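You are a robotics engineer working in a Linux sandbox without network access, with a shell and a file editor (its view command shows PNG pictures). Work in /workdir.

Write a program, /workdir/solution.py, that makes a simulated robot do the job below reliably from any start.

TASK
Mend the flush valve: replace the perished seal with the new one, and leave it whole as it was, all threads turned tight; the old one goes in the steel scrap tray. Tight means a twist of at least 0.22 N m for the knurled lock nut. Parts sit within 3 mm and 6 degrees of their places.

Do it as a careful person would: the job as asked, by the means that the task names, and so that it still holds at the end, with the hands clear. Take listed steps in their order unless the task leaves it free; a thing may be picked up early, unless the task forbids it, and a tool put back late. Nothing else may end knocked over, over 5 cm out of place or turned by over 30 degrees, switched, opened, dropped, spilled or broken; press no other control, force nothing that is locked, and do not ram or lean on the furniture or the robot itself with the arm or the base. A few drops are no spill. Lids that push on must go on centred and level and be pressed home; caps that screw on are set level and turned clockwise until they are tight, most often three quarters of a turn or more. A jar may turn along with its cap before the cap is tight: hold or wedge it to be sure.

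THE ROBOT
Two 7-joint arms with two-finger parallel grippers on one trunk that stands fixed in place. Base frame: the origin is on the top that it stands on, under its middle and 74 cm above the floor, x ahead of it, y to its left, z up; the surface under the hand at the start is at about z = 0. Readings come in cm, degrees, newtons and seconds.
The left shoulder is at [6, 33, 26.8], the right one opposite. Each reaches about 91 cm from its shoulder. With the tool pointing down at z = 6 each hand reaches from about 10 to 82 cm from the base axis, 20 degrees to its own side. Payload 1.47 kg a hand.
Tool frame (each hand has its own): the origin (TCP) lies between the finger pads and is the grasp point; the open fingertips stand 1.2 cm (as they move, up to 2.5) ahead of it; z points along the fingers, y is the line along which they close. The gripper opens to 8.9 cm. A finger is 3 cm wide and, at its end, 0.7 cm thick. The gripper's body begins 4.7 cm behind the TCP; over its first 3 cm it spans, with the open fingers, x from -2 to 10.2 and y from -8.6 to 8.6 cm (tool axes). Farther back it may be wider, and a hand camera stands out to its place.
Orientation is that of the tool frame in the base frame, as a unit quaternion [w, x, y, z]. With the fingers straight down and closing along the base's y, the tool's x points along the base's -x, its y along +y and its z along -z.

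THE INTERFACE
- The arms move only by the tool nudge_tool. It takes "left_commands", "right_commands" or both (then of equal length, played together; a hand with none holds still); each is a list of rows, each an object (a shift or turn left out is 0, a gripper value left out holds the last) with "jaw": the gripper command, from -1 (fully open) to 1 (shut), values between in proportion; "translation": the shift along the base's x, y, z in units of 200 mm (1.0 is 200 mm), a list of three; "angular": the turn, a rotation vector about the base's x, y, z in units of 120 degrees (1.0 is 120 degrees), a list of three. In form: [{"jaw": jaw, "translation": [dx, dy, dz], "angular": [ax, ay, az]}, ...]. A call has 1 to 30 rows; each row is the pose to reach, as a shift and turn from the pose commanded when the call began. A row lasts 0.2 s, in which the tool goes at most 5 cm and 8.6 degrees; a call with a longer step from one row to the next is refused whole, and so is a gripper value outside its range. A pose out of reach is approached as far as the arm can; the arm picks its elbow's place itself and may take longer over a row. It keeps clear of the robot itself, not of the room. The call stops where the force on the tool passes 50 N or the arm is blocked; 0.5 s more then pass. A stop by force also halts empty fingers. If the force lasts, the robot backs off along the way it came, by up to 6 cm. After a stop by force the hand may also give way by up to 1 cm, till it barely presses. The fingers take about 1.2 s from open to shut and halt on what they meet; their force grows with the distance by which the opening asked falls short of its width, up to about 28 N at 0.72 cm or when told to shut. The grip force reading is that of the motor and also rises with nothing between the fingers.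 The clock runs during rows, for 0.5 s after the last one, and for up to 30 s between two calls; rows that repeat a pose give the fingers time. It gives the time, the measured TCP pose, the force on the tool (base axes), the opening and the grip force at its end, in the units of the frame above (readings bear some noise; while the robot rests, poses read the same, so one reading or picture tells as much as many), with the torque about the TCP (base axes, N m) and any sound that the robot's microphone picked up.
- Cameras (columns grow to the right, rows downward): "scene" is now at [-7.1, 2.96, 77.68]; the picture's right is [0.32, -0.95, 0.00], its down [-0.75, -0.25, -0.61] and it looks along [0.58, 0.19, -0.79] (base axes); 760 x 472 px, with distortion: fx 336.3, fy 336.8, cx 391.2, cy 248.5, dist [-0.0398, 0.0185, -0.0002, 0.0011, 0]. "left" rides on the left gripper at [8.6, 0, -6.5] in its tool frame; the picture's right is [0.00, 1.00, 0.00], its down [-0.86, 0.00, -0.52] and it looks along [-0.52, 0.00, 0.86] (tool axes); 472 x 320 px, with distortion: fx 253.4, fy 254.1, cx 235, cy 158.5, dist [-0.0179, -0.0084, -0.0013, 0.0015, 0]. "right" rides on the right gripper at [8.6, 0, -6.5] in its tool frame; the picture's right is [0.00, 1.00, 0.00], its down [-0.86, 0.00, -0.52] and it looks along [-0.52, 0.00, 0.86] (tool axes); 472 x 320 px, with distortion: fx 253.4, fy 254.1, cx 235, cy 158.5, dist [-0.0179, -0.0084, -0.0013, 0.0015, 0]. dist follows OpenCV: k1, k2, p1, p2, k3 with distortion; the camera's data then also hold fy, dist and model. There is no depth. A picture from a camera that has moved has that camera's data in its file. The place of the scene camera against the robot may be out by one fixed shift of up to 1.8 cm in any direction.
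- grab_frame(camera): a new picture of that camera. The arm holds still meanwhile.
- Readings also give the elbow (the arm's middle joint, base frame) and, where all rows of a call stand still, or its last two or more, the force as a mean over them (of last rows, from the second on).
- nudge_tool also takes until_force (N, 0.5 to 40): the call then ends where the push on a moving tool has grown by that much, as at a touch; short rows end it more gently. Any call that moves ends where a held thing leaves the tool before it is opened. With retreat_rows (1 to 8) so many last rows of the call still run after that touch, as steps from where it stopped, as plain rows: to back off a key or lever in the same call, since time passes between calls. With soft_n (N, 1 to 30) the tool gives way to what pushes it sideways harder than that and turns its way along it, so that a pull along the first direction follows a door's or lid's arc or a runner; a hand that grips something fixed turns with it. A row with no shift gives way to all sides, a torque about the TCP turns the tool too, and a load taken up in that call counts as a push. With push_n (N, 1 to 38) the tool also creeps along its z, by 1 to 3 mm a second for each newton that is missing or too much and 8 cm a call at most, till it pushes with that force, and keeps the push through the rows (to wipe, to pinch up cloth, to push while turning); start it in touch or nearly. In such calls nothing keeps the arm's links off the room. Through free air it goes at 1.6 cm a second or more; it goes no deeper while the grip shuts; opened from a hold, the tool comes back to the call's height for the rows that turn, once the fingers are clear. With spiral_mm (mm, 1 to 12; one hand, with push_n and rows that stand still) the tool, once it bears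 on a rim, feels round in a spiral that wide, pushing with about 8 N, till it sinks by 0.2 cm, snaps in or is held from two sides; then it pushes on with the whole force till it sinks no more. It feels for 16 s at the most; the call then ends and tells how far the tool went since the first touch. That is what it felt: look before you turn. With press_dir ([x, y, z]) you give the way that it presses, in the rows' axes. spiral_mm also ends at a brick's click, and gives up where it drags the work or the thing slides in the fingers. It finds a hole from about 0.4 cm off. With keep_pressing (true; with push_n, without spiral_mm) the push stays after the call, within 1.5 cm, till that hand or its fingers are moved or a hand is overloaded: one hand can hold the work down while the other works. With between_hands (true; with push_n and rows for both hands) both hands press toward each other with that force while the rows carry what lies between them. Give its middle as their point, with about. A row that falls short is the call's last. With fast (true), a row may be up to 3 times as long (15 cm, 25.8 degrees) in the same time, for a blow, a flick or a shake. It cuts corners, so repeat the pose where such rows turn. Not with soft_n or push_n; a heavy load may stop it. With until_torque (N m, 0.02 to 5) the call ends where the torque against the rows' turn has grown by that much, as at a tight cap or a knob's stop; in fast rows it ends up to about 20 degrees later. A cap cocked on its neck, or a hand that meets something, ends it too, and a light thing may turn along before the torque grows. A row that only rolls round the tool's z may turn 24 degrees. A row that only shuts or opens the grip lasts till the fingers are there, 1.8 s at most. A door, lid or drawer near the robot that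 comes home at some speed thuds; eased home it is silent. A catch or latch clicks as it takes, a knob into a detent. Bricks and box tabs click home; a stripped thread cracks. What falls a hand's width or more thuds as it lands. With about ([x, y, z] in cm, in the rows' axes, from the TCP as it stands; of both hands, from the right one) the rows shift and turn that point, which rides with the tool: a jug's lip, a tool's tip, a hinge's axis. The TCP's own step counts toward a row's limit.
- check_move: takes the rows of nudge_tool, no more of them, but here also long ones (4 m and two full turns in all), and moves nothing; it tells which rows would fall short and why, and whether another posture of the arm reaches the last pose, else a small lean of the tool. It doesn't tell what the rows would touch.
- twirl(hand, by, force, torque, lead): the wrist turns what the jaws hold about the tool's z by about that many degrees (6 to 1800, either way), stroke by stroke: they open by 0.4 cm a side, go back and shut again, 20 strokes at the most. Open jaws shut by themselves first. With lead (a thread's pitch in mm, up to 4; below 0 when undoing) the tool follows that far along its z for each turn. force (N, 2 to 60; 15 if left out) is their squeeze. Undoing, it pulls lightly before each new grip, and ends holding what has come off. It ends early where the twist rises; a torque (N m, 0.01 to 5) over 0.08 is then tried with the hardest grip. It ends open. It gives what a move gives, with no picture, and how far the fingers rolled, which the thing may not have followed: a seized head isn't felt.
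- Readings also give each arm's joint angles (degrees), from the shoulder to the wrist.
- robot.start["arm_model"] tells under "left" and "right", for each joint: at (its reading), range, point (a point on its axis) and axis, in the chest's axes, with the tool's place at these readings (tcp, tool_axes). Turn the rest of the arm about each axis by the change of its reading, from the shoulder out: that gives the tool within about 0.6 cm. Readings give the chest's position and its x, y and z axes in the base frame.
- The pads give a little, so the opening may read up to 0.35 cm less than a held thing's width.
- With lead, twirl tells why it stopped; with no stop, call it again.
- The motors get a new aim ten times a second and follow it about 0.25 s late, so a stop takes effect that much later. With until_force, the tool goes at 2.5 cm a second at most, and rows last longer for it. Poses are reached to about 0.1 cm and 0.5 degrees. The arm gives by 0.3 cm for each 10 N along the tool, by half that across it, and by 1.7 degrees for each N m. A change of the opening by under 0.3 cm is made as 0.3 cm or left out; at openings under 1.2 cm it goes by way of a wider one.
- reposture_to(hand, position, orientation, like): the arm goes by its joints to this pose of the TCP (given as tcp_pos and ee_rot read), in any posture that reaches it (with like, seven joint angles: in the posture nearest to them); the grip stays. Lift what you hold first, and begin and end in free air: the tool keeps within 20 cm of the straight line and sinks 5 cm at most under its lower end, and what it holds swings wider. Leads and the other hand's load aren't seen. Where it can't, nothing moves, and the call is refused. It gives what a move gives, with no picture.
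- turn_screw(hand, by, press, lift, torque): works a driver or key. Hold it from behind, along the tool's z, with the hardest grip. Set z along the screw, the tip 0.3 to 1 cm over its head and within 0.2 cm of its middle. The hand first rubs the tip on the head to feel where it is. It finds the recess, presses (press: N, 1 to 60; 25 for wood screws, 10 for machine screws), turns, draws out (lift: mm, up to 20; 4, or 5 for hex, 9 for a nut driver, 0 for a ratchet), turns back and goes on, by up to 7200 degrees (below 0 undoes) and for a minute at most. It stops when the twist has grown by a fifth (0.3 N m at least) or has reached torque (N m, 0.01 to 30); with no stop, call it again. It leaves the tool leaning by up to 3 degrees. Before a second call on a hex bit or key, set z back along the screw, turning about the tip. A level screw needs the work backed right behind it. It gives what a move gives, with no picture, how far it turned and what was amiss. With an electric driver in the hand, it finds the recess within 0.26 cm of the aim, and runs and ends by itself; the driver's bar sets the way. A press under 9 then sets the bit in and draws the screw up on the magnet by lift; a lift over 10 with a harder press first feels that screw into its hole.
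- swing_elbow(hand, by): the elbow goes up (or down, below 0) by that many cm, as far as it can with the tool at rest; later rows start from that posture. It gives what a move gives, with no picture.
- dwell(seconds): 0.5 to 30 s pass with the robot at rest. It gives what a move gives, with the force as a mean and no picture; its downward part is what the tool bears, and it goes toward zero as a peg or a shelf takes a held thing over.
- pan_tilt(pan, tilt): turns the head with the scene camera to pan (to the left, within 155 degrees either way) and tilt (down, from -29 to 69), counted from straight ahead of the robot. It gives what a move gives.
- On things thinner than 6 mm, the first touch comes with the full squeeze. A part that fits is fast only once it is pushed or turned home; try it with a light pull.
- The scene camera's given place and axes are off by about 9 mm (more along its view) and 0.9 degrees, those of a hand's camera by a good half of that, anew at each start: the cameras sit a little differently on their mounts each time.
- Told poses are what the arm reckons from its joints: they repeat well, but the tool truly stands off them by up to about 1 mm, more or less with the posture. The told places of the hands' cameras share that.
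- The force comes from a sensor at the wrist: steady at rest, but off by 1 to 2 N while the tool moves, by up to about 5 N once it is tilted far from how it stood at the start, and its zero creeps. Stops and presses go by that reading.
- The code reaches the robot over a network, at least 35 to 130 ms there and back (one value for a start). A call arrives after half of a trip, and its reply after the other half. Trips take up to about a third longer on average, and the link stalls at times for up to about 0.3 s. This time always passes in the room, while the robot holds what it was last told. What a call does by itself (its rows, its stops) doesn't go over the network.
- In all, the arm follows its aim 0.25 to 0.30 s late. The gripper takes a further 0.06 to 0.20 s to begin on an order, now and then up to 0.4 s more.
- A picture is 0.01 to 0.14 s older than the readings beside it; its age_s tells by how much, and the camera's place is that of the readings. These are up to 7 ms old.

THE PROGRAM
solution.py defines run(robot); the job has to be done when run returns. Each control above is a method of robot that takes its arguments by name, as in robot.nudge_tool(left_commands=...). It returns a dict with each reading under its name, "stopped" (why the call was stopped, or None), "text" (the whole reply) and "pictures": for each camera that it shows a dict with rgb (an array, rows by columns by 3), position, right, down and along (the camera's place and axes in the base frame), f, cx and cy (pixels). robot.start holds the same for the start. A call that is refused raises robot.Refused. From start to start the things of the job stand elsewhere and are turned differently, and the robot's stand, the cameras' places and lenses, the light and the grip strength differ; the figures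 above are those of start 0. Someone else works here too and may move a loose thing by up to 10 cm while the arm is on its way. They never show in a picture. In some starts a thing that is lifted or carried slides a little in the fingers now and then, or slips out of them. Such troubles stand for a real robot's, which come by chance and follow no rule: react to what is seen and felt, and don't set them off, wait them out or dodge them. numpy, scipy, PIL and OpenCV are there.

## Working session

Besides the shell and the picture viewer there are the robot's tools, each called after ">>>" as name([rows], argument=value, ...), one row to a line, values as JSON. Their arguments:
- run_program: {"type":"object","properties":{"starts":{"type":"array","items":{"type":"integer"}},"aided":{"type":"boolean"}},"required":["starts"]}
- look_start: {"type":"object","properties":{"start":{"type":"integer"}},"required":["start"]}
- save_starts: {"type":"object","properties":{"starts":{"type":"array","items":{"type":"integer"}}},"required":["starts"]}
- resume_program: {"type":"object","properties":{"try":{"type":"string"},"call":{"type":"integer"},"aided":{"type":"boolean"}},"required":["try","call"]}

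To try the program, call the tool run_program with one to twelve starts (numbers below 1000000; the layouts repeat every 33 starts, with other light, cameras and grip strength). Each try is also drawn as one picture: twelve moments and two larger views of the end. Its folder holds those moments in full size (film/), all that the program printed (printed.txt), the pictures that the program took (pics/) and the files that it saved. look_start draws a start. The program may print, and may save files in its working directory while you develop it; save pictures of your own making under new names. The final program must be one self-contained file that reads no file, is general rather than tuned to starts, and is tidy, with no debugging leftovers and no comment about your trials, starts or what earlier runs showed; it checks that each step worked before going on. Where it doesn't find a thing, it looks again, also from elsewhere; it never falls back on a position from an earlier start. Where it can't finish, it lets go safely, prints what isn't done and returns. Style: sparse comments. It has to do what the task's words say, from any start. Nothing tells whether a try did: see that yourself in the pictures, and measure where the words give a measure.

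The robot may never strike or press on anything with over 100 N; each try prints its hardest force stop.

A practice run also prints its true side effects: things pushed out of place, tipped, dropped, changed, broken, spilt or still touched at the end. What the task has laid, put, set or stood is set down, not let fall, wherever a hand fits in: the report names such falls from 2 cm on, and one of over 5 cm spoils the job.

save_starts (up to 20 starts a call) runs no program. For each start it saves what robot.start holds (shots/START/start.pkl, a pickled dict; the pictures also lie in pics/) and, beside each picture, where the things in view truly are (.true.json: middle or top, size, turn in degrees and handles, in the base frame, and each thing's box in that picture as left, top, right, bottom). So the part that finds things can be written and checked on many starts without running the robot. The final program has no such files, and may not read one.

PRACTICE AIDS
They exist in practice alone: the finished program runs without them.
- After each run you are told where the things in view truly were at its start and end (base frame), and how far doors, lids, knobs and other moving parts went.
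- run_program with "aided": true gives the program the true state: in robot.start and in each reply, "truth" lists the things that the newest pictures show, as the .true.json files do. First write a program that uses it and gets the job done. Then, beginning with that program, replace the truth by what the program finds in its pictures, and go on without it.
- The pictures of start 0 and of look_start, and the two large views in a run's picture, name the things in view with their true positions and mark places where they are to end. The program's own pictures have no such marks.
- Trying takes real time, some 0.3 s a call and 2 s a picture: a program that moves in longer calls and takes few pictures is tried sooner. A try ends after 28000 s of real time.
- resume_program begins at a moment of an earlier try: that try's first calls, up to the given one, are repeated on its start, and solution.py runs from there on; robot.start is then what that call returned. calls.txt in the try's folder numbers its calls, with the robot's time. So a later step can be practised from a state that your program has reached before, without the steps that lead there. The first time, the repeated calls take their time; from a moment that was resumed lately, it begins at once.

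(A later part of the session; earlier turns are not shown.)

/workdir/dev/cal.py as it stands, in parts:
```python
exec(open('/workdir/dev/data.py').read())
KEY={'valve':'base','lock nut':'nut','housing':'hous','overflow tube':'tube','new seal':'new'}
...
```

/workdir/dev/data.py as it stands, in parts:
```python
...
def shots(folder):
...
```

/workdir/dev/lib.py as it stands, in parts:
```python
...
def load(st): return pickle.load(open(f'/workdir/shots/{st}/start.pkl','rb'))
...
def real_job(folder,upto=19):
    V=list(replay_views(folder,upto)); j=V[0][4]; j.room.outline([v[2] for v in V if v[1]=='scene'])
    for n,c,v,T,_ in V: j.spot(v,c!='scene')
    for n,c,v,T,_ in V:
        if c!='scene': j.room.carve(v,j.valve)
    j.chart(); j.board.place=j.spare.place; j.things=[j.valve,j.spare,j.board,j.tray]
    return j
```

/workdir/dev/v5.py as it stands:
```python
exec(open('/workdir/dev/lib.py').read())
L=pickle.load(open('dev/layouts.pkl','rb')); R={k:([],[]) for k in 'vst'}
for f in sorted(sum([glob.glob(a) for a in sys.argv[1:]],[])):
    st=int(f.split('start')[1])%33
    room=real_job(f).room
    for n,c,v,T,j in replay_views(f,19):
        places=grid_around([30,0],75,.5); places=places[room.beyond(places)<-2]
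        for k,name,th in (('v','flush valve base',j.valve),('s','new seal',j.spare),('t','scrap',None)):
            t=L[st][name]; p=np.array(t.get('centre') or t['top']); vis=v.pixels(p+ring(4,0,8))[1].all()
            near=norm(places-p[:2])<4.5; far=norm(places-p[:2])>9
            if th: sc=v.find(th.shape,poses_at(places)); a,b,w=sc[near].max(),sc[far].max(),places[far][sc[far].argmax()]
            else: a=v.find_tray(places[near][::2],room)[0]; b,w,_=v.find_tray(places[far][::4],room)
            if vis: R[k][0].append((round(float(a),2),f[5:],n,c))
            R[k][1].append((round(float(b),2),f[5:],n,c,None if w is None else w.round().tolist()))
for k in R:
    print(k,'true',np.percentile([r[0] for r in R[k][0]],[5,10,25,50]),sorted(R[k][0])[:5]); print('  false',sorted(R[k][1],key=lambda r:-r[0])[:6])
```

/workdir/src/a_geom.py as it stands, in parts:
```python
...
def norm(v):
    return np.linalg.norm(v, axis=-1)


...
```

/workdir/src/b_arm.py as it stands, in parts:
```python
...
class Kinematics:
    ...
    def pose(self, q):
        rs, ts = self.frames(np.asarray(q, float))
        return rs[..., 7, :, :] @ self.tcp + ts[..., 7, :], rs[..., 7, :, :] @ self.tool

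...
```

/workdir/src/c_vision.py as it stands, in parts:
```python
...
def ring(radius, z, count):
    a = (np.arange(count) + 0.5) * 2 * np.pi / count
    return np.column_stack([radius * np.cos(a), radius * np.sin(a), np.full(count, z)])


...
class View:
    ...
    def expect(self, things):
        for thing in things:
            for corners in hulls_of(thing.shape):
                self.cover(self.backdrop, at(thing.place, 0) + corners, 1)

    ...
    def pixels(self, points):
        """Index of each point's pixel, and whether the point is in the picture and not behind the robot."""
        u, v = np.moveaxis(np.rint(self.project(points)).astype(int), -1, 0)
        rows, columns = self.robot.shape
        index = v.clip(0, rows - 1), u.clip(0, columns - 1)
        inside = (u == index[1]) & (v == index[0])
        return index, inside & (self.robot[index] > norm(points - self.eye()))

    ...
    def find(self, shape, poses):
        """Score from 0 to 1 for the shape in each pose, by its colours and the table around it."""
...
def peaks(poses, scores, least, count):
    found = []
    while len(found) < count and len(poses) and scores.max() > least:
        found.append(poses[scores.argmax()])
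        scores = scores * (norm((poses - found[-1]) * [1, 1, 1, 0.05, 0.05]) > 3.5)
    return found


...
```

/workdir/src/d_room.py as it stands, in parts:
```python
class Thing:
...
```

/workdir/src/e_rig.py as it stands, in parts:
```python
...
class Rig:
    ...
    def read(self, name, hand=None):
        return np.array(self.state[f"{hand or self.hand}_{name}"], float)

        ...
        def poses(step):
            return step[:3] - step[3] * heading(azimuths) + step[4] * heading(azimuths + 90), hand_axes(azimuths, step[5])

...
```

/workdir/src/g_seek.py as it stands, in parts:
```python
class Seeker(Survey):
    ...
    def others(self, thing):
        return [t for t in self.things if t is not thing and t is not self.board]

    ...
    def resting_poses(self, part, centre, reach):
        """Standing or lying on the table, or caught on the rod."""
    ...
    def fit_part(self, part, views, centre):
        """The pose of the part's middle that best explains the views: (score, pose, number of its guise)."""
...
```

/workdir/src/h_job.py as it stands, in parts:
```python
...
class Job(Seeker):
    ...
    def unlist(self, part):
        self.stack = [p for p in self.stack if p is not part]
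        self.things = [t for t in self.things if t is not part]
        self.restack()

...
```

```bash
cd /workdir; python3 - <<'E'
p='dev/v5.py'; s=open(p).read()
s=s.replace("    room=real_job(f).room\n","    room=real_job(f).room; TT={}\n    for r in pickle.load(open(f+'/replay.pkl','rb'))[1][:40]:\n        if isinstance(r[2],dict):\n            for t in r[2].get('truth') or []: TT.setdefault(t['name'],t)\n")
s=s.replace("t=L[st][name];","t=TT[name];")
open(p,'w').write(s)
E
export OMP_NUM_THREADS=1 OPENBLAS_NUM_THREADS=1; (python3 dev/v5.py 'runs/025_*' 'runs/023_start17' 'runs/024_start7' 'runs/024_start13'  > /tmp/v5.txt 2>&1 &) ; cat > dev/ev3.py <<'E'
exec(open('/workdir/dev/data.py').read())
for f in sorted(glob.glob('runs/026_*')):
    S=[s for s in shots(f) if s['name']=='look']; j=real_job(f); j.mounts=S[0]['job'].mounts
    order=[('nut',j.nut),('hous',j.housing),('tube',j.tube),('old',j.old),('new',j.spare)]; groups=[[]]
    for s in S:
        if s['cam']=='scene': groups.append([])
        else: groups[-1].append(s)
    for (k,part),G in zip(order,groups):
        if not G: continue
        j.unlist(part); T=G[-1]['T']; true=T[k][0]; j.valve.place=T['base'][0][:2]; views=[g['view'] for g in G]; t0=time.time(); line=''
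        for v in views:
            v.expect(j.others(part)); poses=j.resting_poses(part,j.valve.place,45.); poses=poses[v.pixels(poses[:,:3])[1]]; sc=v.find(part.guises[0],poses)
            vis=v.pixels(true+ring(2,0,6))[1].mean()
            line+=f' [vis {vis:.1f}'+''.join(f' {v.find(part.guises[0],p[None])[0]:.2f}@{norm(p[:2]-true[:2]):.0f}' for p in peaks(poses,sc,.65,3))+']'
        t1=time.time(); score,pose,g=j.fit_part(part,views,true[:2]+[.7,-.4])
        print(f[9:],k,'tilt',T[k][2],line,f'{t1-t0:.1f}s {time.time()-t1:.1f}s','FIT',round(score,2),None if pose is None else ((pose[:3]-true).round(2),round(norm(pose[3:])),g),flush=True)
        j.things.append(Thing(k,[(3 if k!='hous' else 6,0,2 if k!='hous' else 6,None)],true[:2]))
E
python3 dev/ev3.py; sleep 30; cat /tmp/v5.txt
```

```text
start0 nut tilt 156  [vis 1.0 1.02@0 1.00@30 0.99@5] [vis 1.0 1.01@0 0.99@1 0.99@0] 0.6s 0.7s FIT 0.92 (array([-0.04,  0.1 ,  0.11]), 35, 0)
start0 hous tilt 0  [vis 1.0 0.99@1 0.98@26 0.97@6] [vis 1.0 0.95@43 0.95@41 0.92@45] 2.5s 2.0s FIT 0.41 (array([-0.26,  0.48, -2.59]), 27, 0)
start0 tube tilt 0  [vis 1.0 0.90@1] [vis 1.0 0.94@1 0.84@1 0.72@1] 0.3s 3.8s FIT 0.96 (array([0.03, 0.08, 0.5 ]), 1, 0)
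start0 old tilt 0  [vis 1.0 1.02@0 0.98@32 0.96@24] [vis 0.7 0.95@0 0.84@18 0.76@22] 0.1s 0.2s FIT 0.95 (array([ 0.03, -0.03,  0.26]), 16, 0)
start0 new tilt 180  [vis 1.0 1.02@0] [vis 1.0 1.02@0] 0.1s 0.2s FIT 1.02 (array([ 0.42, -0.04,  0.44]), 3, 0)
start10 nut tilt 90  [vis 1.0 1.01@30 0.99@29 0.99@27] [vis 1.0 1.02@0 1.00@8 1.00@1] 0.7s 0.6s FIT 0.98 (array([-0.11,  0.1 ,  0.08]), 89, 0)
start10 hous tilt 90  [vis 1.0 1.01@1 1.00@5 0.99@29] [vis 1.0 0.97@46 0.95@43 0.94@1] 2.3s 1.1s FIT 0.47 (array([-0.1 ,  4.51, -0.03]), 76, 0)
start10 tube tilt 93  [vis 1.0 0.85@1 0.67@4] [vis 1.0 0.88@1 0.73@1 0.66@3] 0.2s 3.5s FIT 0.97 (array([-0.16,  0.08,  0.32]), 93, 0)
start10 old tilt 180  [vis 0.8 0.99@0 0.92@23 0.77@20] [vis 1.0 1.02@0 0.83@10 0.82@30] 0.1s 0.2s FIT 0.98 (array([-0.09,  0.16,  0.13]), 2, 0)
start10 new tilt 19  [vis 1.0 1.02@1] [vis 1.0 1.02@1 0.66@31] 0.1s 0.2s FIT 1.02 (array([-0.09,  0.02,  0.16]), 34, 0)
start2 nut tilt 180  [vis 1.0 1.02@1 1.01@1 1.01@1] [vis 1.0 1.02@0 1.02@1 1.01@0] 0.8s 0.4s FIT 0.92 (array([-0.16,  0.17, -0.03]), 34, 0)
start2 hous tilt 64  [vis 1.0 0.99@7 0.96@4 0.95@2] [vis 1.0 0.98@3 0.98@3 0.97@2] 1.9s 1.7s FIT 0.77 (array([-0.01, -0.01,  0.02]), 65, 0)
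start3 nut tilt 180  [vis 1.0 1.02@0 1.02@0 1.02@0] [vis 1.0 1.02@0 1.02@0 1.02@0] 0.5s 0.7s FIT 1.02 (array([-0.22,  0.05, -0.14]), 18, 0)
start3 hous tilt 90  [vis 0.0 0.95@28 0.95@32 0.94@26] [vis 1.0 1.01@3 1.00@21 1.00@18] 3.5s 0.3s FIT 0.0 None
start3 tube tilt 93  [vis 1.0 0.81@0 0.75@33 0.67@33] [vis 1.0 0.98@0 0.77@19 0.68@4] 0.5s 4.4s FIT 0.92 (array([-0.13, -0.07,  0.17]), 94, 0)
start3 old tilt 180  [vis 1.0 1.02@0 0.96@42 0.95@31] [vis 1.0 0.99@0 0.80@31 0.79@33] 0.1s 0.6s FIT 1.0 (array([-0.13, -0.1 ,  0.09]), 3, 0)
start3 new tilt 166  [vis 0.0] [vis 0.0] 0.0s 0.0s FIT 0.0 None
start7 nut tilt 180  [vis 1.0 1.02@0 1.01@33 1.00@32] [vis 1.0 1.02@1 1.02@1 1.00@1] 0.7s 0.7s FIT 0.98 (array([ 0.15, -0.07,  0.14]), 144, 0)
start7 hous tilt 90  [vis 1.0 1.02@0 0.99@5 0.99@4] [vis 1.0 0.99@0 0.95@4 0.95@23] 2.4s 1.8s FIT 0.82 (array([-0.11, -0.21,  0.45]), 95, 0)
start7 tube tilt 92  [vis 1.0 0.71@0 0.71@2 0.66@2] [vis 1.0 0.68@8 0.65@2] 0.3s 4.6s FIT 0.72 (array([0.07, 0.31, 0.21]), 96, 2)
start7 old tilt 0  [vis 1.0 1.01@0 0.93@37 0.92@25] 0.1s 0.1s FIT 0.98 (array([-0.11,  0.21, -0.05]), 0, 0)
start8 nut tilt 180  [vis 1.0 1.02@0 1.02@0 1.02@0] [vis 1.0 1.02@1 1.02@0 1.02@1] 0.6s 0.5s FIT 1.02 (array([-0.03,  0.1 ,  0.14]), 16, 0)
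start8 hous tilt 90  [vis 1.0 0.97@27 0.96@1 0.96@30] [vis 1.0 0.97@0 0.95@27 0.95@25] 1.1s 1.2s FIT 0.97 (array([0.04, 0.11, 0.22]), 91, 0)
start8 tube tilt 0  [vis 1.0 0.74@31 0.73@1 0.73@27] [vis 1.0 0.88@1 0.76@24] 0.6s 3.5s FIT 0.96 (array([0.04, 0.02, 0.17]), 2, 0)
start8 old tilt 180  [vis 1.0 1.02@0 0.92@15 0.88@9] [vis 1.0 1.02@0 0.96@17 0.87@10] 0.2s 0.8s FIT 1.01 (array([0.04, 0.01, 0.23]), 2, 0)
```

```bash
cd /workdir && ls && wc -l src/*.py && cat /tmp/v5.txt | tail -50; cat dev/build.sh
```

```text
__pycache__
dev
pics
runs
shots
solution.py
src
src_023
src_025
start0
   80 src/a_geom.py
  111 src/b_arm.py
  332 src/c_vision.py
  148 src/d_room.py
  280 src/e_rig.py
  155 src/f_survey.py
  116 src/g_seek.py
  586 src/h_job.py
 1808 total
v true [0.95 0.98 0.99 1.  ] [(0.9, '025_start10', 10, 'right'), (0.93, '025_start9', 11, 'right'), (0.94, '024_start13', 19, 'right'), (0.94, '025_start6', 10, 'right'), (0.96, '023_start17', 0, 'scene')]
  false [(0.9, '025_start4', 10, 'left', [9.0, 9.0]), (0.88, '024_start7', 16, 'left', [16.0, 4.0]), (0.87, '024_start7', 12, 'left', [17.0, 4.0]), (0.87, '025_start15', 9, 'left', [12.0, 9.0]), (0.87, '025_start4', 16, 'left', [12.0, 8.0]), (0.86, '024_start7', 0, 'scene', [14.0, 10.0])]
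s true [1.   1.01 1.02 1.02] [(0.86, '025_start9', 3, 'scene'), (0.97, '025_start1', 12, 'left'), (1.0, '025_start1', 17, 'right'), (1.0, '025_start10', 6, 'scene'), (1.01, '025_start1', 0, 'scene')]
  false [(0.8, '024_start7', 6, 'scene', [45.0, -64.0]), (0.79, '025_start4', 14, 'right', [50.0, -48.0]), (0.78, '025_start12', 6, 'scene', [20.0, -16.0]), (0.72, '025_start11', 10, 'left', [13.0, -5.0]), (0.71, '025_start11', 14, 'left', [18.0, -21.0]), (0.7, '025_start16', 18, 'left', [14.0, -18.0])]
t true [0.93 0.94 0.99 1.03] [(0.89, '025_start5', 6, 'scene'), (0.92, '025_start8', 12, 'left'), (0.93, '025_start15', 15, 'left'), (0.93, '025_start3', 6, 'scene'), (0.94, '024_start7', 6, 'scene')]
  false [(0.84, '025_start3', 10, 'right', [4.0, -30.0]), (0.82, '025_start4', 0, 'right', [72.0, -56.0]), (0.81, '024_start13', 0, 'right', [64.0, -65.0]), (0.81, '024_start7', 14, 'right', [4.0, -35.0]), (0.81, '025_start9', 0, 'right', [38.0, 15.0]), (0.79, '025_start1', 17, 'right', [6.0, 31.0])]
#!/bin/bash
cd /workdir; cat src/[a-z]_*.py "$@" > solution.py; python3 -m py_compile solution.py && wc -l solution.py
```

```bash
cd /workdir && cat src/a_*.py src/b_*.py
```

```text
"""Replaces the seal of a flush valve: strips the valve, swaps the seal, rebuilds it and tightens the nut."""
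import contextlib

import cv2
import numpy as np
from scipy import ndimage, optimize
from scipy.sparse import csgraph
from scipy.spatial.transform import Rotation

# Lengths are in cm, angles in degrees, forces in N.
UP = np.array([0.0, 0.0, 1.0])
HANDS = ("left", "right")


class Failed(Exception):
    pass


class Setback(Failed):
    """A failure after which the part in hand or in work is taken afresh."""


def turn(vector):
    return Rotation.from_rotvec(vector, degrees=True).as_matrix()


def turn_between(r0, r1):
    return Rotation.from_matrix(r1 @ np.swapaxes(r0, -1, -2)).as_rotvec(degrees=True)


def from_quat(q):
    return Rotation.from_quat([q[1], q[2], q[3], q[0]]).as_matrix()


def to_quat(r):
    x, y, z, w = Rotation.from_matrix(r).as_quat()
    return [float(w), float(x), float(y), float(z)]


def hand_axes(azimuth, pitch=90.0):
    """Fingers point toward azimuth and down by pitch; the camera trails behind and under them."""
    a, p = np.radians(np.broadcast_arrays(azimuth, pitch))
    z = np.stack([np.cos(a) * np.cos(p), np.sin(a) * np.cos(p), -np.sin(p)], -1)
    x = -np.stack([np.cos(a) * np.sin(p), np.sin(a) * np.sin(p), np.cos(p)], -1)
    return np.stack([x, np.cross(z, x), z], -1)


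def heading(azimuth):
    a = np.radians(azimuth)
    return np.stack([np.cos(a), np.sin(a), 0 * a], -1)


def azimuth_of(r):
    return float(np.degrees(np.arctan2(-r[0, 1], r[1, 1])))


def wrap(angle):
    return (angle + 180.0) % 360.0 - 180.0


def at(xy, z):
    return np.array([xy[0], xy[1], z], float)


def norm(v):
    return np.linalg.norm(v, axis=-1)


def poses_at(places, z=0.0, lean=(0.0, 0.0)):
    """A round part's pose is a point and a lean, which is a turn about a level axis."""
    places = np.asarray(places)[..., :2]
    return np.concatenate([places, np.broadcast_to([z, *lean], places.shape[:-1] + (3,))], -1)


def lean_axes(poses):
    return turn(poses[..., [3, 4, 4]] * [1, 1, 0])


def posed(poses, points):
    return poses[..., None, :3] + points @ np.swapaxes(lean_axes(poses), -1, -2)


# Link number, then x, y, z from the shoulder with the right arm straight up, then radius.
LINKS = np.array([
    (0, 0, 0, -26, 6.5), (0, -8, 0, -24, 2.5), (0, 0, 0, -18, 5), (1, 0, 0, -9, 5), (1, 0, -1, 0, 5.8),
    (2, 0, 8, 0, 5.5), (2, 0, 8, 7, 5), (2, 0, 4, 12, 5), (2, 0, 0, 16, 5), (3, 0, 0, 22, 5), (3, 5.2, 1, 29.3, 5.5),
    (4, 5.2, -8, 29.3, 5.5), (4, -2.5, -8, 32, 5), (4, -2.5, -2, 36, 5), (4, -2.5, 0, 42, 4.6), (5, -2.5, 0, 48, 4.6),
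    (5, -2.5, -4, 55, 4.6), (5, -2.5, -6, 63.5, 4.6), (6, -2.5, 0, 63.5, 4.6), (6, -10.1, 0, 62, 4.8),
    (6, -10.1, 0, 69, 4.6)], float)
MAST = np.array([(0, 0, 2, 5.5), (4.5, 0, 9, 3.2), (-1, 0, 9, 3.6), (-8, 0, 9, 4)]
                + [(1.8 - 0.245 * z, 0, z, 2.2) for z in range(13, 72, 3)], float)
FINGER_CORNER = 1.5


def tip_ahead(opening):
    return np.sqrt(5.5 ** 2 - (opening / 2 - 0.9) ** 2) - 3.0


def hand_spheres(opening):
    """The hand in its tool frame; the last four spheres are the fingers."""
    half, tip = opening / 2, tip_ahead(opening)
    body = [(0, 0, -13, 4.3), (8.9, 0, -7.8, 2.0), (5.5, 0, -10.5, 1.5), (-4.2, 0, -9.6, 2.4), (0, 0, -6.5, 2.2)]
    sides = [(2.5, -8.5, 3.2), (3.2 + 0.55 * half, -4.5, 2.2), (half + 1.8, tip - 4.2, 1.7), (half + 0.4, tip - 1.4, 1.6)]
    return np.array(body + [(0, s * y, z, r) for y, z, r in sides for s in (-1, 1)], float)


def finger_hulls(opening):
    half, tip = opening / 2 - 0.15, tip_ahead(opening) + 0.2
    profile = [(half, tip), (half + 1.4, tip), (half, -3.5), (half + 3.0, tip - 3.2), (half + 6.5, -3.5)]
    return [np.array([(x, side * y, z) for y, z in profile for x in (-1.7, 1.7)]) for side in (-1, 1)]


class Kinematics:
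    """One arm as a chain of turns about the axes of its straight-up posture."""

    def __init__(self, start, hand):
        model = start["arm_model"][hand]
        chest, origin = np.array(start["chest axes"]).T, np.array(start["chest position"])
        points = np.array(model["point"]) @ chest.T + origin
        axes = np.array(model["axis"]) @ chest.T
        axes /= norm(axes)[:, None]
        tcp, tool = chest @ model["tcp"] + origin, chest @ np.array(model["tool_axes"]).T
        for i in range(6, -1, -1):
            r = turn(-model["at"][i] * axes[i])
            points[i + 1:] = (points[i + 1:] - points[i]) @ r.T + points[i]
            axes[i + 1:] = axes[i + 1:] @ r.T
            tcp, tool = r @ (tcp - points[i]) + points[i], r @ tool
        self.points, self.axes, self.tcp = points, axes, tcp
        self.tool = Rotation.from_matrix(tool).as_matrix()
        self.low, self.high = np.array(model["range"]).T
        self.shoulder, self.side = points[0], float(np.sign(axes[0, 2]))
        self.cross = np.array([np.cross(np.eye(3), a) for a in axes])

    def frames(self, q):
        angle = np.radians(q)[..., None, None]
        steps = np.eye(3) + np.sin(angle) * self.cross + (1 - np.cos(angle)) * (self.cross @ self.cross)
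        shifts = self.points - (steps @ self.points[:, :, None])[..., 0]
        rs = np.empty(q.shape[:-1] + (8, 3, 3))
        ts = np.zeros(q.shape[:-1] + (8, 3))
        rs[..., 0, :, :] = np.eye(3)
        for i in range(7):
            r = rs[..., i, :, :]
            rs[..., i + 1, :, :] = r @ steps[..., i, :, :]
            ts[..., i + 1, :] = ts[..., i, :] + (r @ shifts[..., i, :, None])[..., 0]
        return rs, ts

    def pose(self, q):
        rs, ts = self.frames(np.asarray(q, float))
        return rs[..., 7, :, :] @ self.tcp + ts[..., 7, :], rs[..., 7, :, :] @ self.tool

    def levers(self, q):
        """TCP, tool axes, and for each joint how its turn shifts and turns the tool."""
        rs, ts = self.frames(q)
        tcp = rs[:, 7] @ self.tcp + ts[:, 7]
        axes = (rs[:, :7] @ self.axes[:, :, None])[..., 0]
        points = (rs[:, :7] @ self.points[:, :, None])[..., 0] + ts[:, :7]
        return tcp, rs[:, 7] @ self.tool, np.cross(axes, tcp[:, None] - points), axes

    def give(self, q):
        """How far the downward hand yields for each newton on it: the joints' share and its own."""
        shifts = self.levers(q[None])[2][0]
        return 1.24e-5 * shifts.T @ shifts + np.diag([0.017, 0.017, 0.026])

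    def solve(self, q, p, r, rounds=25, swivel=None):
        """Damped least squares from postures q to poses (p, r); swivel is the third joint's wanted angle."""
        q = np.array(q, float)
        for k in range(rounds + 1):
            tcp, tool, shifts, axes = self.levers(q)
            error = np.hstack([(p - tcp) / 30, np.radians(turn_between(tool, r))])
            if k == rounds or (swivel is None and np.abs(error).max() < 1e-3):
                return q, norm(error) < 5e-3
            jac = np.concatenate([shifts / 30, axes], -1).transpose(0, 2, 1)
            if swivel is not None:
                jac = np.concatenate([jac, np.broadcast_to(np.eye(7)[2], (len(q), 1, 7))], 1)
                error = np.hstack([error, np.radians(swivel - q[:, 2])[:, None]])
            gram = jac @ jac.transpose(0, 2, 1) + 1e-3 * np.eye(jac.shape[1])
            step = (jac.transpose(0, 2, 1) @ np.linalg.solve(gram, error[..., None]))[..., 0]
            step *= np.minimum(1, 0.5 / (np.abs(step).max(1, keepdims=True) + 1e-9))
            q += np.degrees(step)
            q[:, :6] = np.clip(q[:, :6], self.low[:6], self.high[:6])

    def spheres(self, q, opening):
        """Spheres (x, y, z, radius) that cover the arm's links and then the hand."""
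        rs, ts = self.frames(np.asarray(q, float))
        link = LINKS[:, 0].astype(int)
        local = np.vstack([self.shoulder + LINKS[:, 1:4] * [1, self.side, 1],
                           self.tcp + hand_spheres(opening)[:, :3] @ self.tool.T])
        link = np.concatenate([link, np.full(len(local) - len(link), 7)])
        centres = (rs[..., link, :, :] @ local[:, :, None])[..., 0] + ts[..., link, :]
        radii = np.concatenate([LINKS[:, 4], hand_spheres(opening)[:, 3]])
        return np.concatenate([centres, np.broadcast_to(radii[:, None], centres.shape[:-1] + (1,))], -1)
```

```bash
cd /workdir && cat src/c_*.py
```

```text
# Parts as stacked cylinders (radius, bottom, top, colour), at their heights in the whole valve.
BASE = [(4.65, 0.0, 1.2, "grey"), (2.1, 1.2, 3.2, None), (0.42, 3.2, 16.1, None)]
OLD_SEAL = [(2.35, 3.2, 3.7, "grey")]
NEW_SEAL = [(2.35, 3.2, 3.7, "red")]
TUBE = [(2.2, 3.7, 4.2, None), (2.15, 4.2, 7.8, "blue"), (1.2, 7.8, 12.7, "pale")]
HOUSING = [(2.9, 1.2, 5.5, None), (2.9, 5.5, 13.35, "pale"), (1.3, 13.35, 14.4, "pale")]
NUT = [(1.67, 14.4, 16.0, "dark")]
TRAY = (6.5, 5.5, 2.8)
ROD_TOP, PEG_SEAT = 16.1, 2.0


def standing(shape, z=0.0):
    drop = min(c[1] for c in shape) - z
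    return [(r, z0 - drop, z1 - drop, colour) for r, z0, z1, colour in shape]


def cast(shape, eye, rays, shrink=0.0):
    """Distance (in ray lengths) to the first cylinder hit, and that cylinder's index or -1."""
    a = rays[..., 0] ** 2 + rays[..., 1] ** 2 + 1e-9
    b = (eye[..., 0] * rays[..., 0] + eye[..., 1] * rays[..., 1]) / a
    c = b * b - (eye[..., 0] ** 2 + eye[..., 1] ** 2) / a
    rise = np.where(np.abs(rays[..., 2]) < 1e-6, 1e-6, rays[..., 2])
    nearest, index = np.full(a.shape, np.inf), np.full(a.shape, -1)
    for i, (r, z0, z1, _) in enumerate(shape):
        half = np.sqrt(np.maximum(c + (r - shrink) ** 2 / a, 0))
        t0, t1 = (z0 + shrink - eye[..., 2]) / rise, (z1 - shrink - eye[..., 2]) / rise
        enter = np.maximum(-b - half, np.minimum(t0, t1))
        hit = (enter < np.minimum(-b + half, np.maximum(t0, t1))) & (enter < nearest)
        nearest, index = np.where(hit, enter, nearest), np.where(hit, i, index)
    return nearest, index


def ring(radius, z, count):
    a = (np.arange(count) + 0.5) * 2 * np.pi / count
    return np.column_stack([radius * np.cos(a), radius * np.sin(a), np.full(count, z)])


def hulls_of(shape):
    return [np.vstack([ring(r + 0.25, z0 - 0.2, 12), ring(r + 0.25, z1 + 0.2, 12)]) for r, z0, z1, _ in shape]


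def grid_around(centre, reach, step):
    line = np.arange(-round(reach / step), round(reach / step) + 1) * step
    shifts = np.stack(np.meshgrid(line, line), -1).reshape(-1, 2)
    return np.asarray(centre)[:2] + shifts[norm(shifts) <= reach + 1e-6]


class Palette:
    """A camera's colours, scaled so that grey things have yellowness 0 and the table top has 1."""

    def __init__(self):
        self.samples = np.zeros((0, 3))
        self.grey, self.wood = np.array([5.0, 0.0]), np.array([35.0, 0.08])
        self.tint, self.level = np.array([0.0, 0.0, 0.7]), 130.0

    def learn(self, image):
        if len(self.samples) > 40000:
            return
        pixels = image[3::6, 3::6].reshape(-1, 3)
        r, g, b = pixels.T
        usable = (g > 40) & (pixels.max(1) < 245) & (np.abs(r - g - 0.7 * (g - b)) < 22) & (g - b > -0.25 * g)
        self.samples = np.vstack([self.samples, pixels[usable]])
        r, g, b = self.samples.T
        terms, yellow = np.column_stack([np.ones(len(g)), g]), g - b
        if len(g) < 300:
            return
        grey, wood = (np.array([v, 0.0]) for v in np.percentile(yellow, [20, 97]))
        for width in (25, 20, 12, 8, 6):
            is_wood = yellow > terms @ (grey + wood) / 2
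            near = np.abs(yellow - np.where(is_wood, terms @ wood, terms @ grey)) < width
            if min((near & is_wood).sum(), (near & ~is_wood).sum()) < 60:
                return
            grey, wood = (self.fit_line(g[near & side], yellow[near & side]) for side in (~is_wood, is_wood))
        level = np.median(g[near & is_wood])
        if (wood - grey) @ [1, level] > 17:
            self.grey, self.wood, self.level = grey, wood, level
            self.tint = np.linalg.lstsq(np.column_stack([terms, yellow])[near], (r - g)[near], rcond=None)[0]

    @staticmethod
    def fit_line(x, y):
        slope = np.cov(x, y)[0, 1] / (x.var() + 150)
        return np.array([y.mean() - slope * x.mean(), slope])

    def classes(self, image):
        r, g, b = np.moveaxis(image, -1, 0)
        grey = self.grey[0] + self.grey[1] * g
        gap = np.maximum(self.wood[0] + self.wood[1] * g - grey, 15)
        yellow = (g - b - grey) / gap
        red = (r - g - self.tint[0] - self.tint[1] * g - self.tint[2] * (g - b)) / gap
        wood = (yellow > 0.62) & (red < 0.25)
        light = g / (np.median(g[wood]) if wood.mean() > 0.03 else self.level)
        plain = (np.abs(red) < 0.45) & (yellow > -0.75) & (yellow < 0.72)
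        return {"wood": wood & (light > 0.25), "warm": (yellow > 0.36) & (red < 0.3) & (light > 0.25),
                "red": (red > 0.8) & (yellow > -0.3), "blue": yellow < -0.6,
                "dark": plain & (light < np.where(yellow < 0.1, 0.85, 0.55)), "grey": plain & (yellow < 0.5),
                "pale": plain & (light > 0.5), "steel": (np.abs(red) < 0.45) & (yellow > -0.95) & (yellow < 0.3)}


class View:
    """A picture with its camera model; mount holds the camera's measured shift and turn on its bracket."""

    def __init__(self, picture, palette, mount, spheres=(), hulls=()):
        self.picture, self.mount = picture, mount
        self.told = np.array([picture["right"], picture["down"], picture["along"]], float)
        self.image = cv2.GaussianBlur(picture["rgb"].astype(np.float32), (0, 0), 0.8)
        palette.learn(self.image)
        self.classes = palette.classes(self.image)
        self.robot = np.full(self.image.shape[:2], 1e4, np.float32)
        self.backdrop = np.zeros(self.image.shape[:2], np.uint8)
        eye = self.eye()
        for *centre, radius in sorted(map(tuple, spheres), key=lambda s: -norm(s[:3] - eye)):
            ray = centre - eye
            u = np.cross(ray, [0.1, 0.2, 1.0])
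            v = np.cross(ray, u)
            self.cover(self.robot, centre + ring(radius, 0, 12)[:, :2] @ [u / norm(u), v / norm(v)], norm(ray))
        for corners in hulls:
            self.cover(self.robot, corners, 0.0)

    def cover(self, mask, points, value):
        uv = self.project(points)
        uv = uv[uv[:, 0] > -1e4]
        if len(uv) > 2:
            cv2.fillConvexPoly(mask, cv2.convexHull(uv.astype(np.int32)), float(value))

    def expect(self, things):
        for thing in things:
            for corners in hulls_of(thing.shape):
                self.cover(self.backdrop, at(thing.place, 0) + corners, 1)

    def eye(self, mount=None):
        return self.picture["position"] + (self.mount if mount is None else mount)[:3] @ self.told

    def project(self, points, mount=None):
        mount, pic = self.mount if mount is None else mount, self.picture
        local = (points - self.eye(mount)) @ (turn(mount[3:]) @ self.told).T
        depth = np.maximum(local[..., 2], 1e-3)
        x, y = local[..., 0] / depth, local[..., 1] / depth
        k1, k2, p1, p2, k3 = pic.get("dist", np.zeros(5))
        r2 = np.minimum(x * x + y * y, 4.0)
        gain = 1 + r2 * (k1 + r2 * (k2 + r2 * k3))
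        uv = np.stack([pic["f"] * (x * gain + 2 * p1 * x * y + p2 * (r2 + 2 * x * x)) + pic["cx"],
                       pic.get("fy", pic["f"]) * (y * gain + 2 * p2 * x * y + p1 * (r2 + 2 * y * y)) + pic["cy"]], -1)
        uv[r2 >= 4.0] = -1e4
        return uv

    def pixels(self, points):
        """Index of each point's pixel, and whether the point is in the picture and not behind the robot."""
        u, v = np.moveaxis(np.rint(self.project(points)).astype(int), -1, 0)
        rows, columns = self.robot.shape
        index = v.clip(0, rows - 1), u.clip(0, columns - 1)
        inside = (u == index[1]) & (v == index[0])
        return index, inside & (self.robot[index] > norm(points - self.eye()))

    def on_table(self, points):
        eye = self.eye()
        return eye + (points - eye) * eye[2] / (eye[2] - points[..., 2:])

    @staticmethod
    def colour_score(groups, seen):
        score, count = 0.0, 0
        for member, matches in groups:
            counted = member & seen
            total = member.sum(-1)
            doubt = 0.25 * (total - counted.sum(-1))
            share = ((matches & counted).sum(-1) + 0.3 * doubt) / (counted.sum(-1) + doubt + 1e-6)
            score, count = score + np.log(share + 0.02) * (total > 2), count + (total > 2)
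        return np.exp(score / np.maximum(count, 1))

    def find(self, shape, poses):
        """Score from 0 to 1 for the shape in each pose, by its colours and the table around it."""
        eye, scores = self.eye(), np.zeros(len(poses))
        if not len(poses):
            return scores
        r, z0, z1, key = max((c for c in shape if c[3] and c[0] > 1.5), key=lambda c: c[2])
        own = self.classes[key]
        clear = np.where(self.backdrop, ~own, self.classes["wood" if key == "pale" else "warm"])
        index, seen = self.pixels(posed(poses, ring(0.7 * r, (z0 + z1) / 2, 8)))
        chosen = np.flatnonzero((own[index] & seen).sum(1) >= 3)
        if len(chosen):
            halo = posed(poses[chosen], ring(max(c[0] for c in shape) + 1.5, shape[0][1], 8))
            chosen = chosen[clear[self.pixels(halo)[0]].sum(1) >= 2]
        if not len(chosen):
            return scores
        margin = max(0.8, 3.5 * np.median(norm(poses[chosen, :3] - eye)) / self.picture["f"])
        pattern = []
        for r, z0, z1, colour in shape:
            if colour:
                pattern += [ring(0.55 * r, z1, 8), ring(0.8 * r, z1, 16), ring(r + margin, z0, 16), ring(r + 2, z0, 12)]
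                pattern += [ring(k, h, 10) for h in np.arange(z1, z0, -2.0) for k in (0.7 * r, r + margin)]
                pattern += [ring(0.7 * r, z1 + margin, 8), ring(0.7 * r, z0 - margin, 8)]
        pattern = np.vstack(pattern)
        for part in np.array_split(chosen, len(chosen) // 2000 + 1):
            origin = (eye - poses[part, :3])[:, None] @ lean_axes(poses[part])
            label = cast(shape, origin, pattern - origin)[1]
            outside = cast(shape, origin, pattern - origin, -0.6 * margin)[1] < 0
            index, seen = self.pixels(posed(poses[part], pattern))
            seen &= ~outside | ((self.robot[index] >= 1e4) & ~(own[index] & (self.backdrop[index] > 0)))
            groups = [(np.isin(label, [i for i, c in enumerate(shape) if c[3] == colour]), self.classes[colour][index])
                      for colour in {c[3] for c in shape if c[3]}]
            scores[part] = self.colour_score(groups + [(outside, clear[index])], seen)
        return scores

    def find_tray(self, places, room):
        """Best score, middle and turn of the steel tray among the places."""
        a, b, height = TRAY
        bases = np.column_stack([places, np.full(len(places), height)])
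        index, seen = self.pixels(bases[:, None] + ring(3.5, 0, 8))
        halo = self.pixels(bases[:, None] + ring(11, 0, 12))[0]
        steel, table = self.classes["steel"], self.classes["warm"]
        bases = bases[((steel[index] & seen).sum(1) >= 6) & (table[halo].sum(1) >= 4)]
        if not len(bases):
            return 0.0, None, 0.0
        square = ring(1, 0, 40)
        square /= np.abs(square).max(1, keepdims=True)
        yaws, scores = np.arange(0, 180, 10), []
        for yaw in yaws:
            inner, rim, outer = (square * [a + m, b + m, 0] @ turn(yaw * UP).T for m in (-3.0, -0.7, 0.9))
            facing = ((self.eye() - bases[:, None] - outer) * outer).sum(-1) > 0
            points = np.concatenate([bases[:, None] + np.vstack([inner[::2], rim]),
                                     bases[:, None] + outer - height * facing[..., None] * UP], 1)
            outside = np.broadcast_to(np.arange(100) >= 60, points.shape[:2])
            index, seen = self.pixels(points)
            seen &= ~outside | (room.beyond(self.on_table(points)) < -2.5)
            scores.append(self.colour_score([(~outside, steel[index]), (outside, table[index])], seen))
        scores = np.array(scores)
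        best = scores.max(0)
        top = best.argmax()
        plateau = (best > best[top] - 0.02) & (norm(bases - bases[top]) < 3)
        return best[top] ** 2, bases[plateau, :2].mean(0), float(yaws[scores[:, top].argmax()])

    def outline(self, shape, pose):
        """Visible rims and flanks of the shape, as points in its own axes with their normals in the picture."""
        eye = (self.eye() - pose[:3]) @ lean_axes(pose)
        points, tangents = [], []
        for r, z0, z1, colour in shape:
            for z in (z0, z1):
                if not any(c[0] == r and z in c[1:3] and c[1:3] != (z0, z1) for c in shape):
                    points.append(ring(r, z, 16 + int(16 * r)))
                    tangents.append(np.cross(UP, points[-1]) / r)
            for side in (-1, 1):
                a = np.arctan2(eye[1], eye[0]) + side * np.arccos(min(1, r / norm(eye[:2])))
                points.append(np.array([at([r * np.cos(a), r * np.sin(a)], z) for z in np.arange(z0 + 0.2, z1, 0.4)]))
                tangents.append(np.tile(UP, (len(points[-1]), 1)))
        points, tangents = np.vstack(points), np.vstack(tangents)
        keep = (cast(shape, eye, points - eye, 0.02)[0] > 1) & self.pixels(posed(pose, points))[1]
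        points, tangents = points[keep], tangents[keep]
        along = self.project(posed(pose, points + 0.05 * tangents)) - self.project(posed(pose, points))
        return points, along[:, ::-1] * [1, -1] / (norm(along)[:, None] + 1e-9)

    def contrast(self, uv, normals):
        if not uv.size:
            return np.zeros(uv.shape[:-1])
        ahead, behind = (cv2.remap(self.image, (uv + k * normals).astype(np.float32), None, cv2.INTER_LINEAR,
                                   borderMode=cv2.BORDER_REPLICATE) for k in (0.8, -0.8))
        step = ahead - behind
        mean = step.mean(-1, keepdims=True)
        return norm(mean + 2.5 * (step - mean)) / ((ahead + behind).mean(-1) / 2 + 60)

    def sharpness(self, shape, poses):
        """Score from 0 to 1 for how well the outline lies on edges, at poses close to each other."""
        points, normals = self.outline(shape, poses[len(poses) // 2])
        contrast = self.contrast(self.project(posed(poses, points)), normals)
        return np.tanh(contrast / 0.15).sum(1) / max(len(points), 20)

    def snap(self, shape, pose, reach):
        trials = poses_at(grid_around(pose, reach, 0.08), pose[2], pose[3:])
        return trials[self.sharpness(shape, trials).argmax()]

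    def edges(self, shape, pose, reach):
        """Outline points with the nearest strong edge of each, and a weight."""
        points, normals = self.outline(shape, pose)
        uv, shifts = self.project(posed(pose, points)), np.arange(-reach, reach + 0.01, 0.2)
        contrast = self.contrast(uv[:, None] + shifts[:, None] * normals[:, None], normals[:, None])
        peak = (contrast * (1 - 0.3 * (shifts / reach) ** 2)).argmax(1)
        weight = np.tanh(contrast.max(1) / 0.12) * (peak > 0) * (peak < len(shifts) - 1)
        return points, uv + shifts[peak, None] * normals, normals, weight


def peaks(poses, scores, least, count):
    found = []
    while len(found) < count and len(poses) and scores.max() > least:
        found.append(poses[scores.argmax()])
        scores = scores * (norm((poses - found[-1]) * [1, 1, 1, 0.05, 0.05]) > 3.5)
    return found


def likeness(views, shape, poses):
    scores = np.ones(len(poses))
    for view in views:
        scores[scores > 0] *= view.find(shape, poses[scores > 0]) ** (1 / len(views))
    return scores


def fit_colours(views, shape, pose, random):
    spread = np.diag([1.0, 1.0, 1.0, 200.0, 200.0])
    for count in range(6):
        poses = random.multivariate_normal(pose, spread, 250)
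        best = poses[np.argsort(-likeness(views, shape, poses))[:25]]
        pose, spread = best.mean(0), 0.3 * spread + np.cov(best.T)
    return pose


def fit_edges(views, shape, pose, free, reaches, guesses=None):
    """Fits the outline to one camera's views; free picks what may change among the pose's and the mount's numbers."""
    mount = views[0].mount
    values = np.concatenate([pose, mount])
    for reach in reaches:
        found = [v.edges(shape, guess, reach) for v, guess in zip(views, guesses or [pose] * len(views))]

        def misfit(x):
            values[free] = x
            gaps = np.concatenate([w * ((v.project(posed(values[:5], points), values[5:]) - uv) * normals).sum(1)
                                   for v, (points, uv, normals, w) in zip(views, found)])
            return np.concatenate([gaps / (1 + gaps ** 2 / 0.5) ** 0.25, 3.0 * values[5:], 0.01 * (values[:5] - pose)])

        values[free] = optimize.least_squares(misfit, values[free], max_nfev=20, x_scale="jac").x
        pose, mount[:], guesses = values[:5].copy(), values[5:], None
    return pose, float(np.mean([v.sharpness(shape, pose[None]) for v in views]))


def calibrate(views, shape, place):
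    """Fits the camera's mount and the shape's place; tries several beginnings, since rims lie close together."""
    mount, fits = views[0].mount, []
    for down in (0.0, -0.6, 0.6):
        mount[:] = 0, down, 0, 0, 0, 0
        guesses = [v.snap(shape, poses_at(place), 1.8) for v in views]
        pose, score = fit_edges(views, shape, poses_at(place), [0, 1, 5, 6, 7, 8, 9, 10], (6, 4, 2.5, 2, 1.5), guesses)
        fits.append((score, pose[:2], mount.copy()))
    score, place, mount[:] = max(fits, key=lambda fit: fit[0])
    return place, score
```

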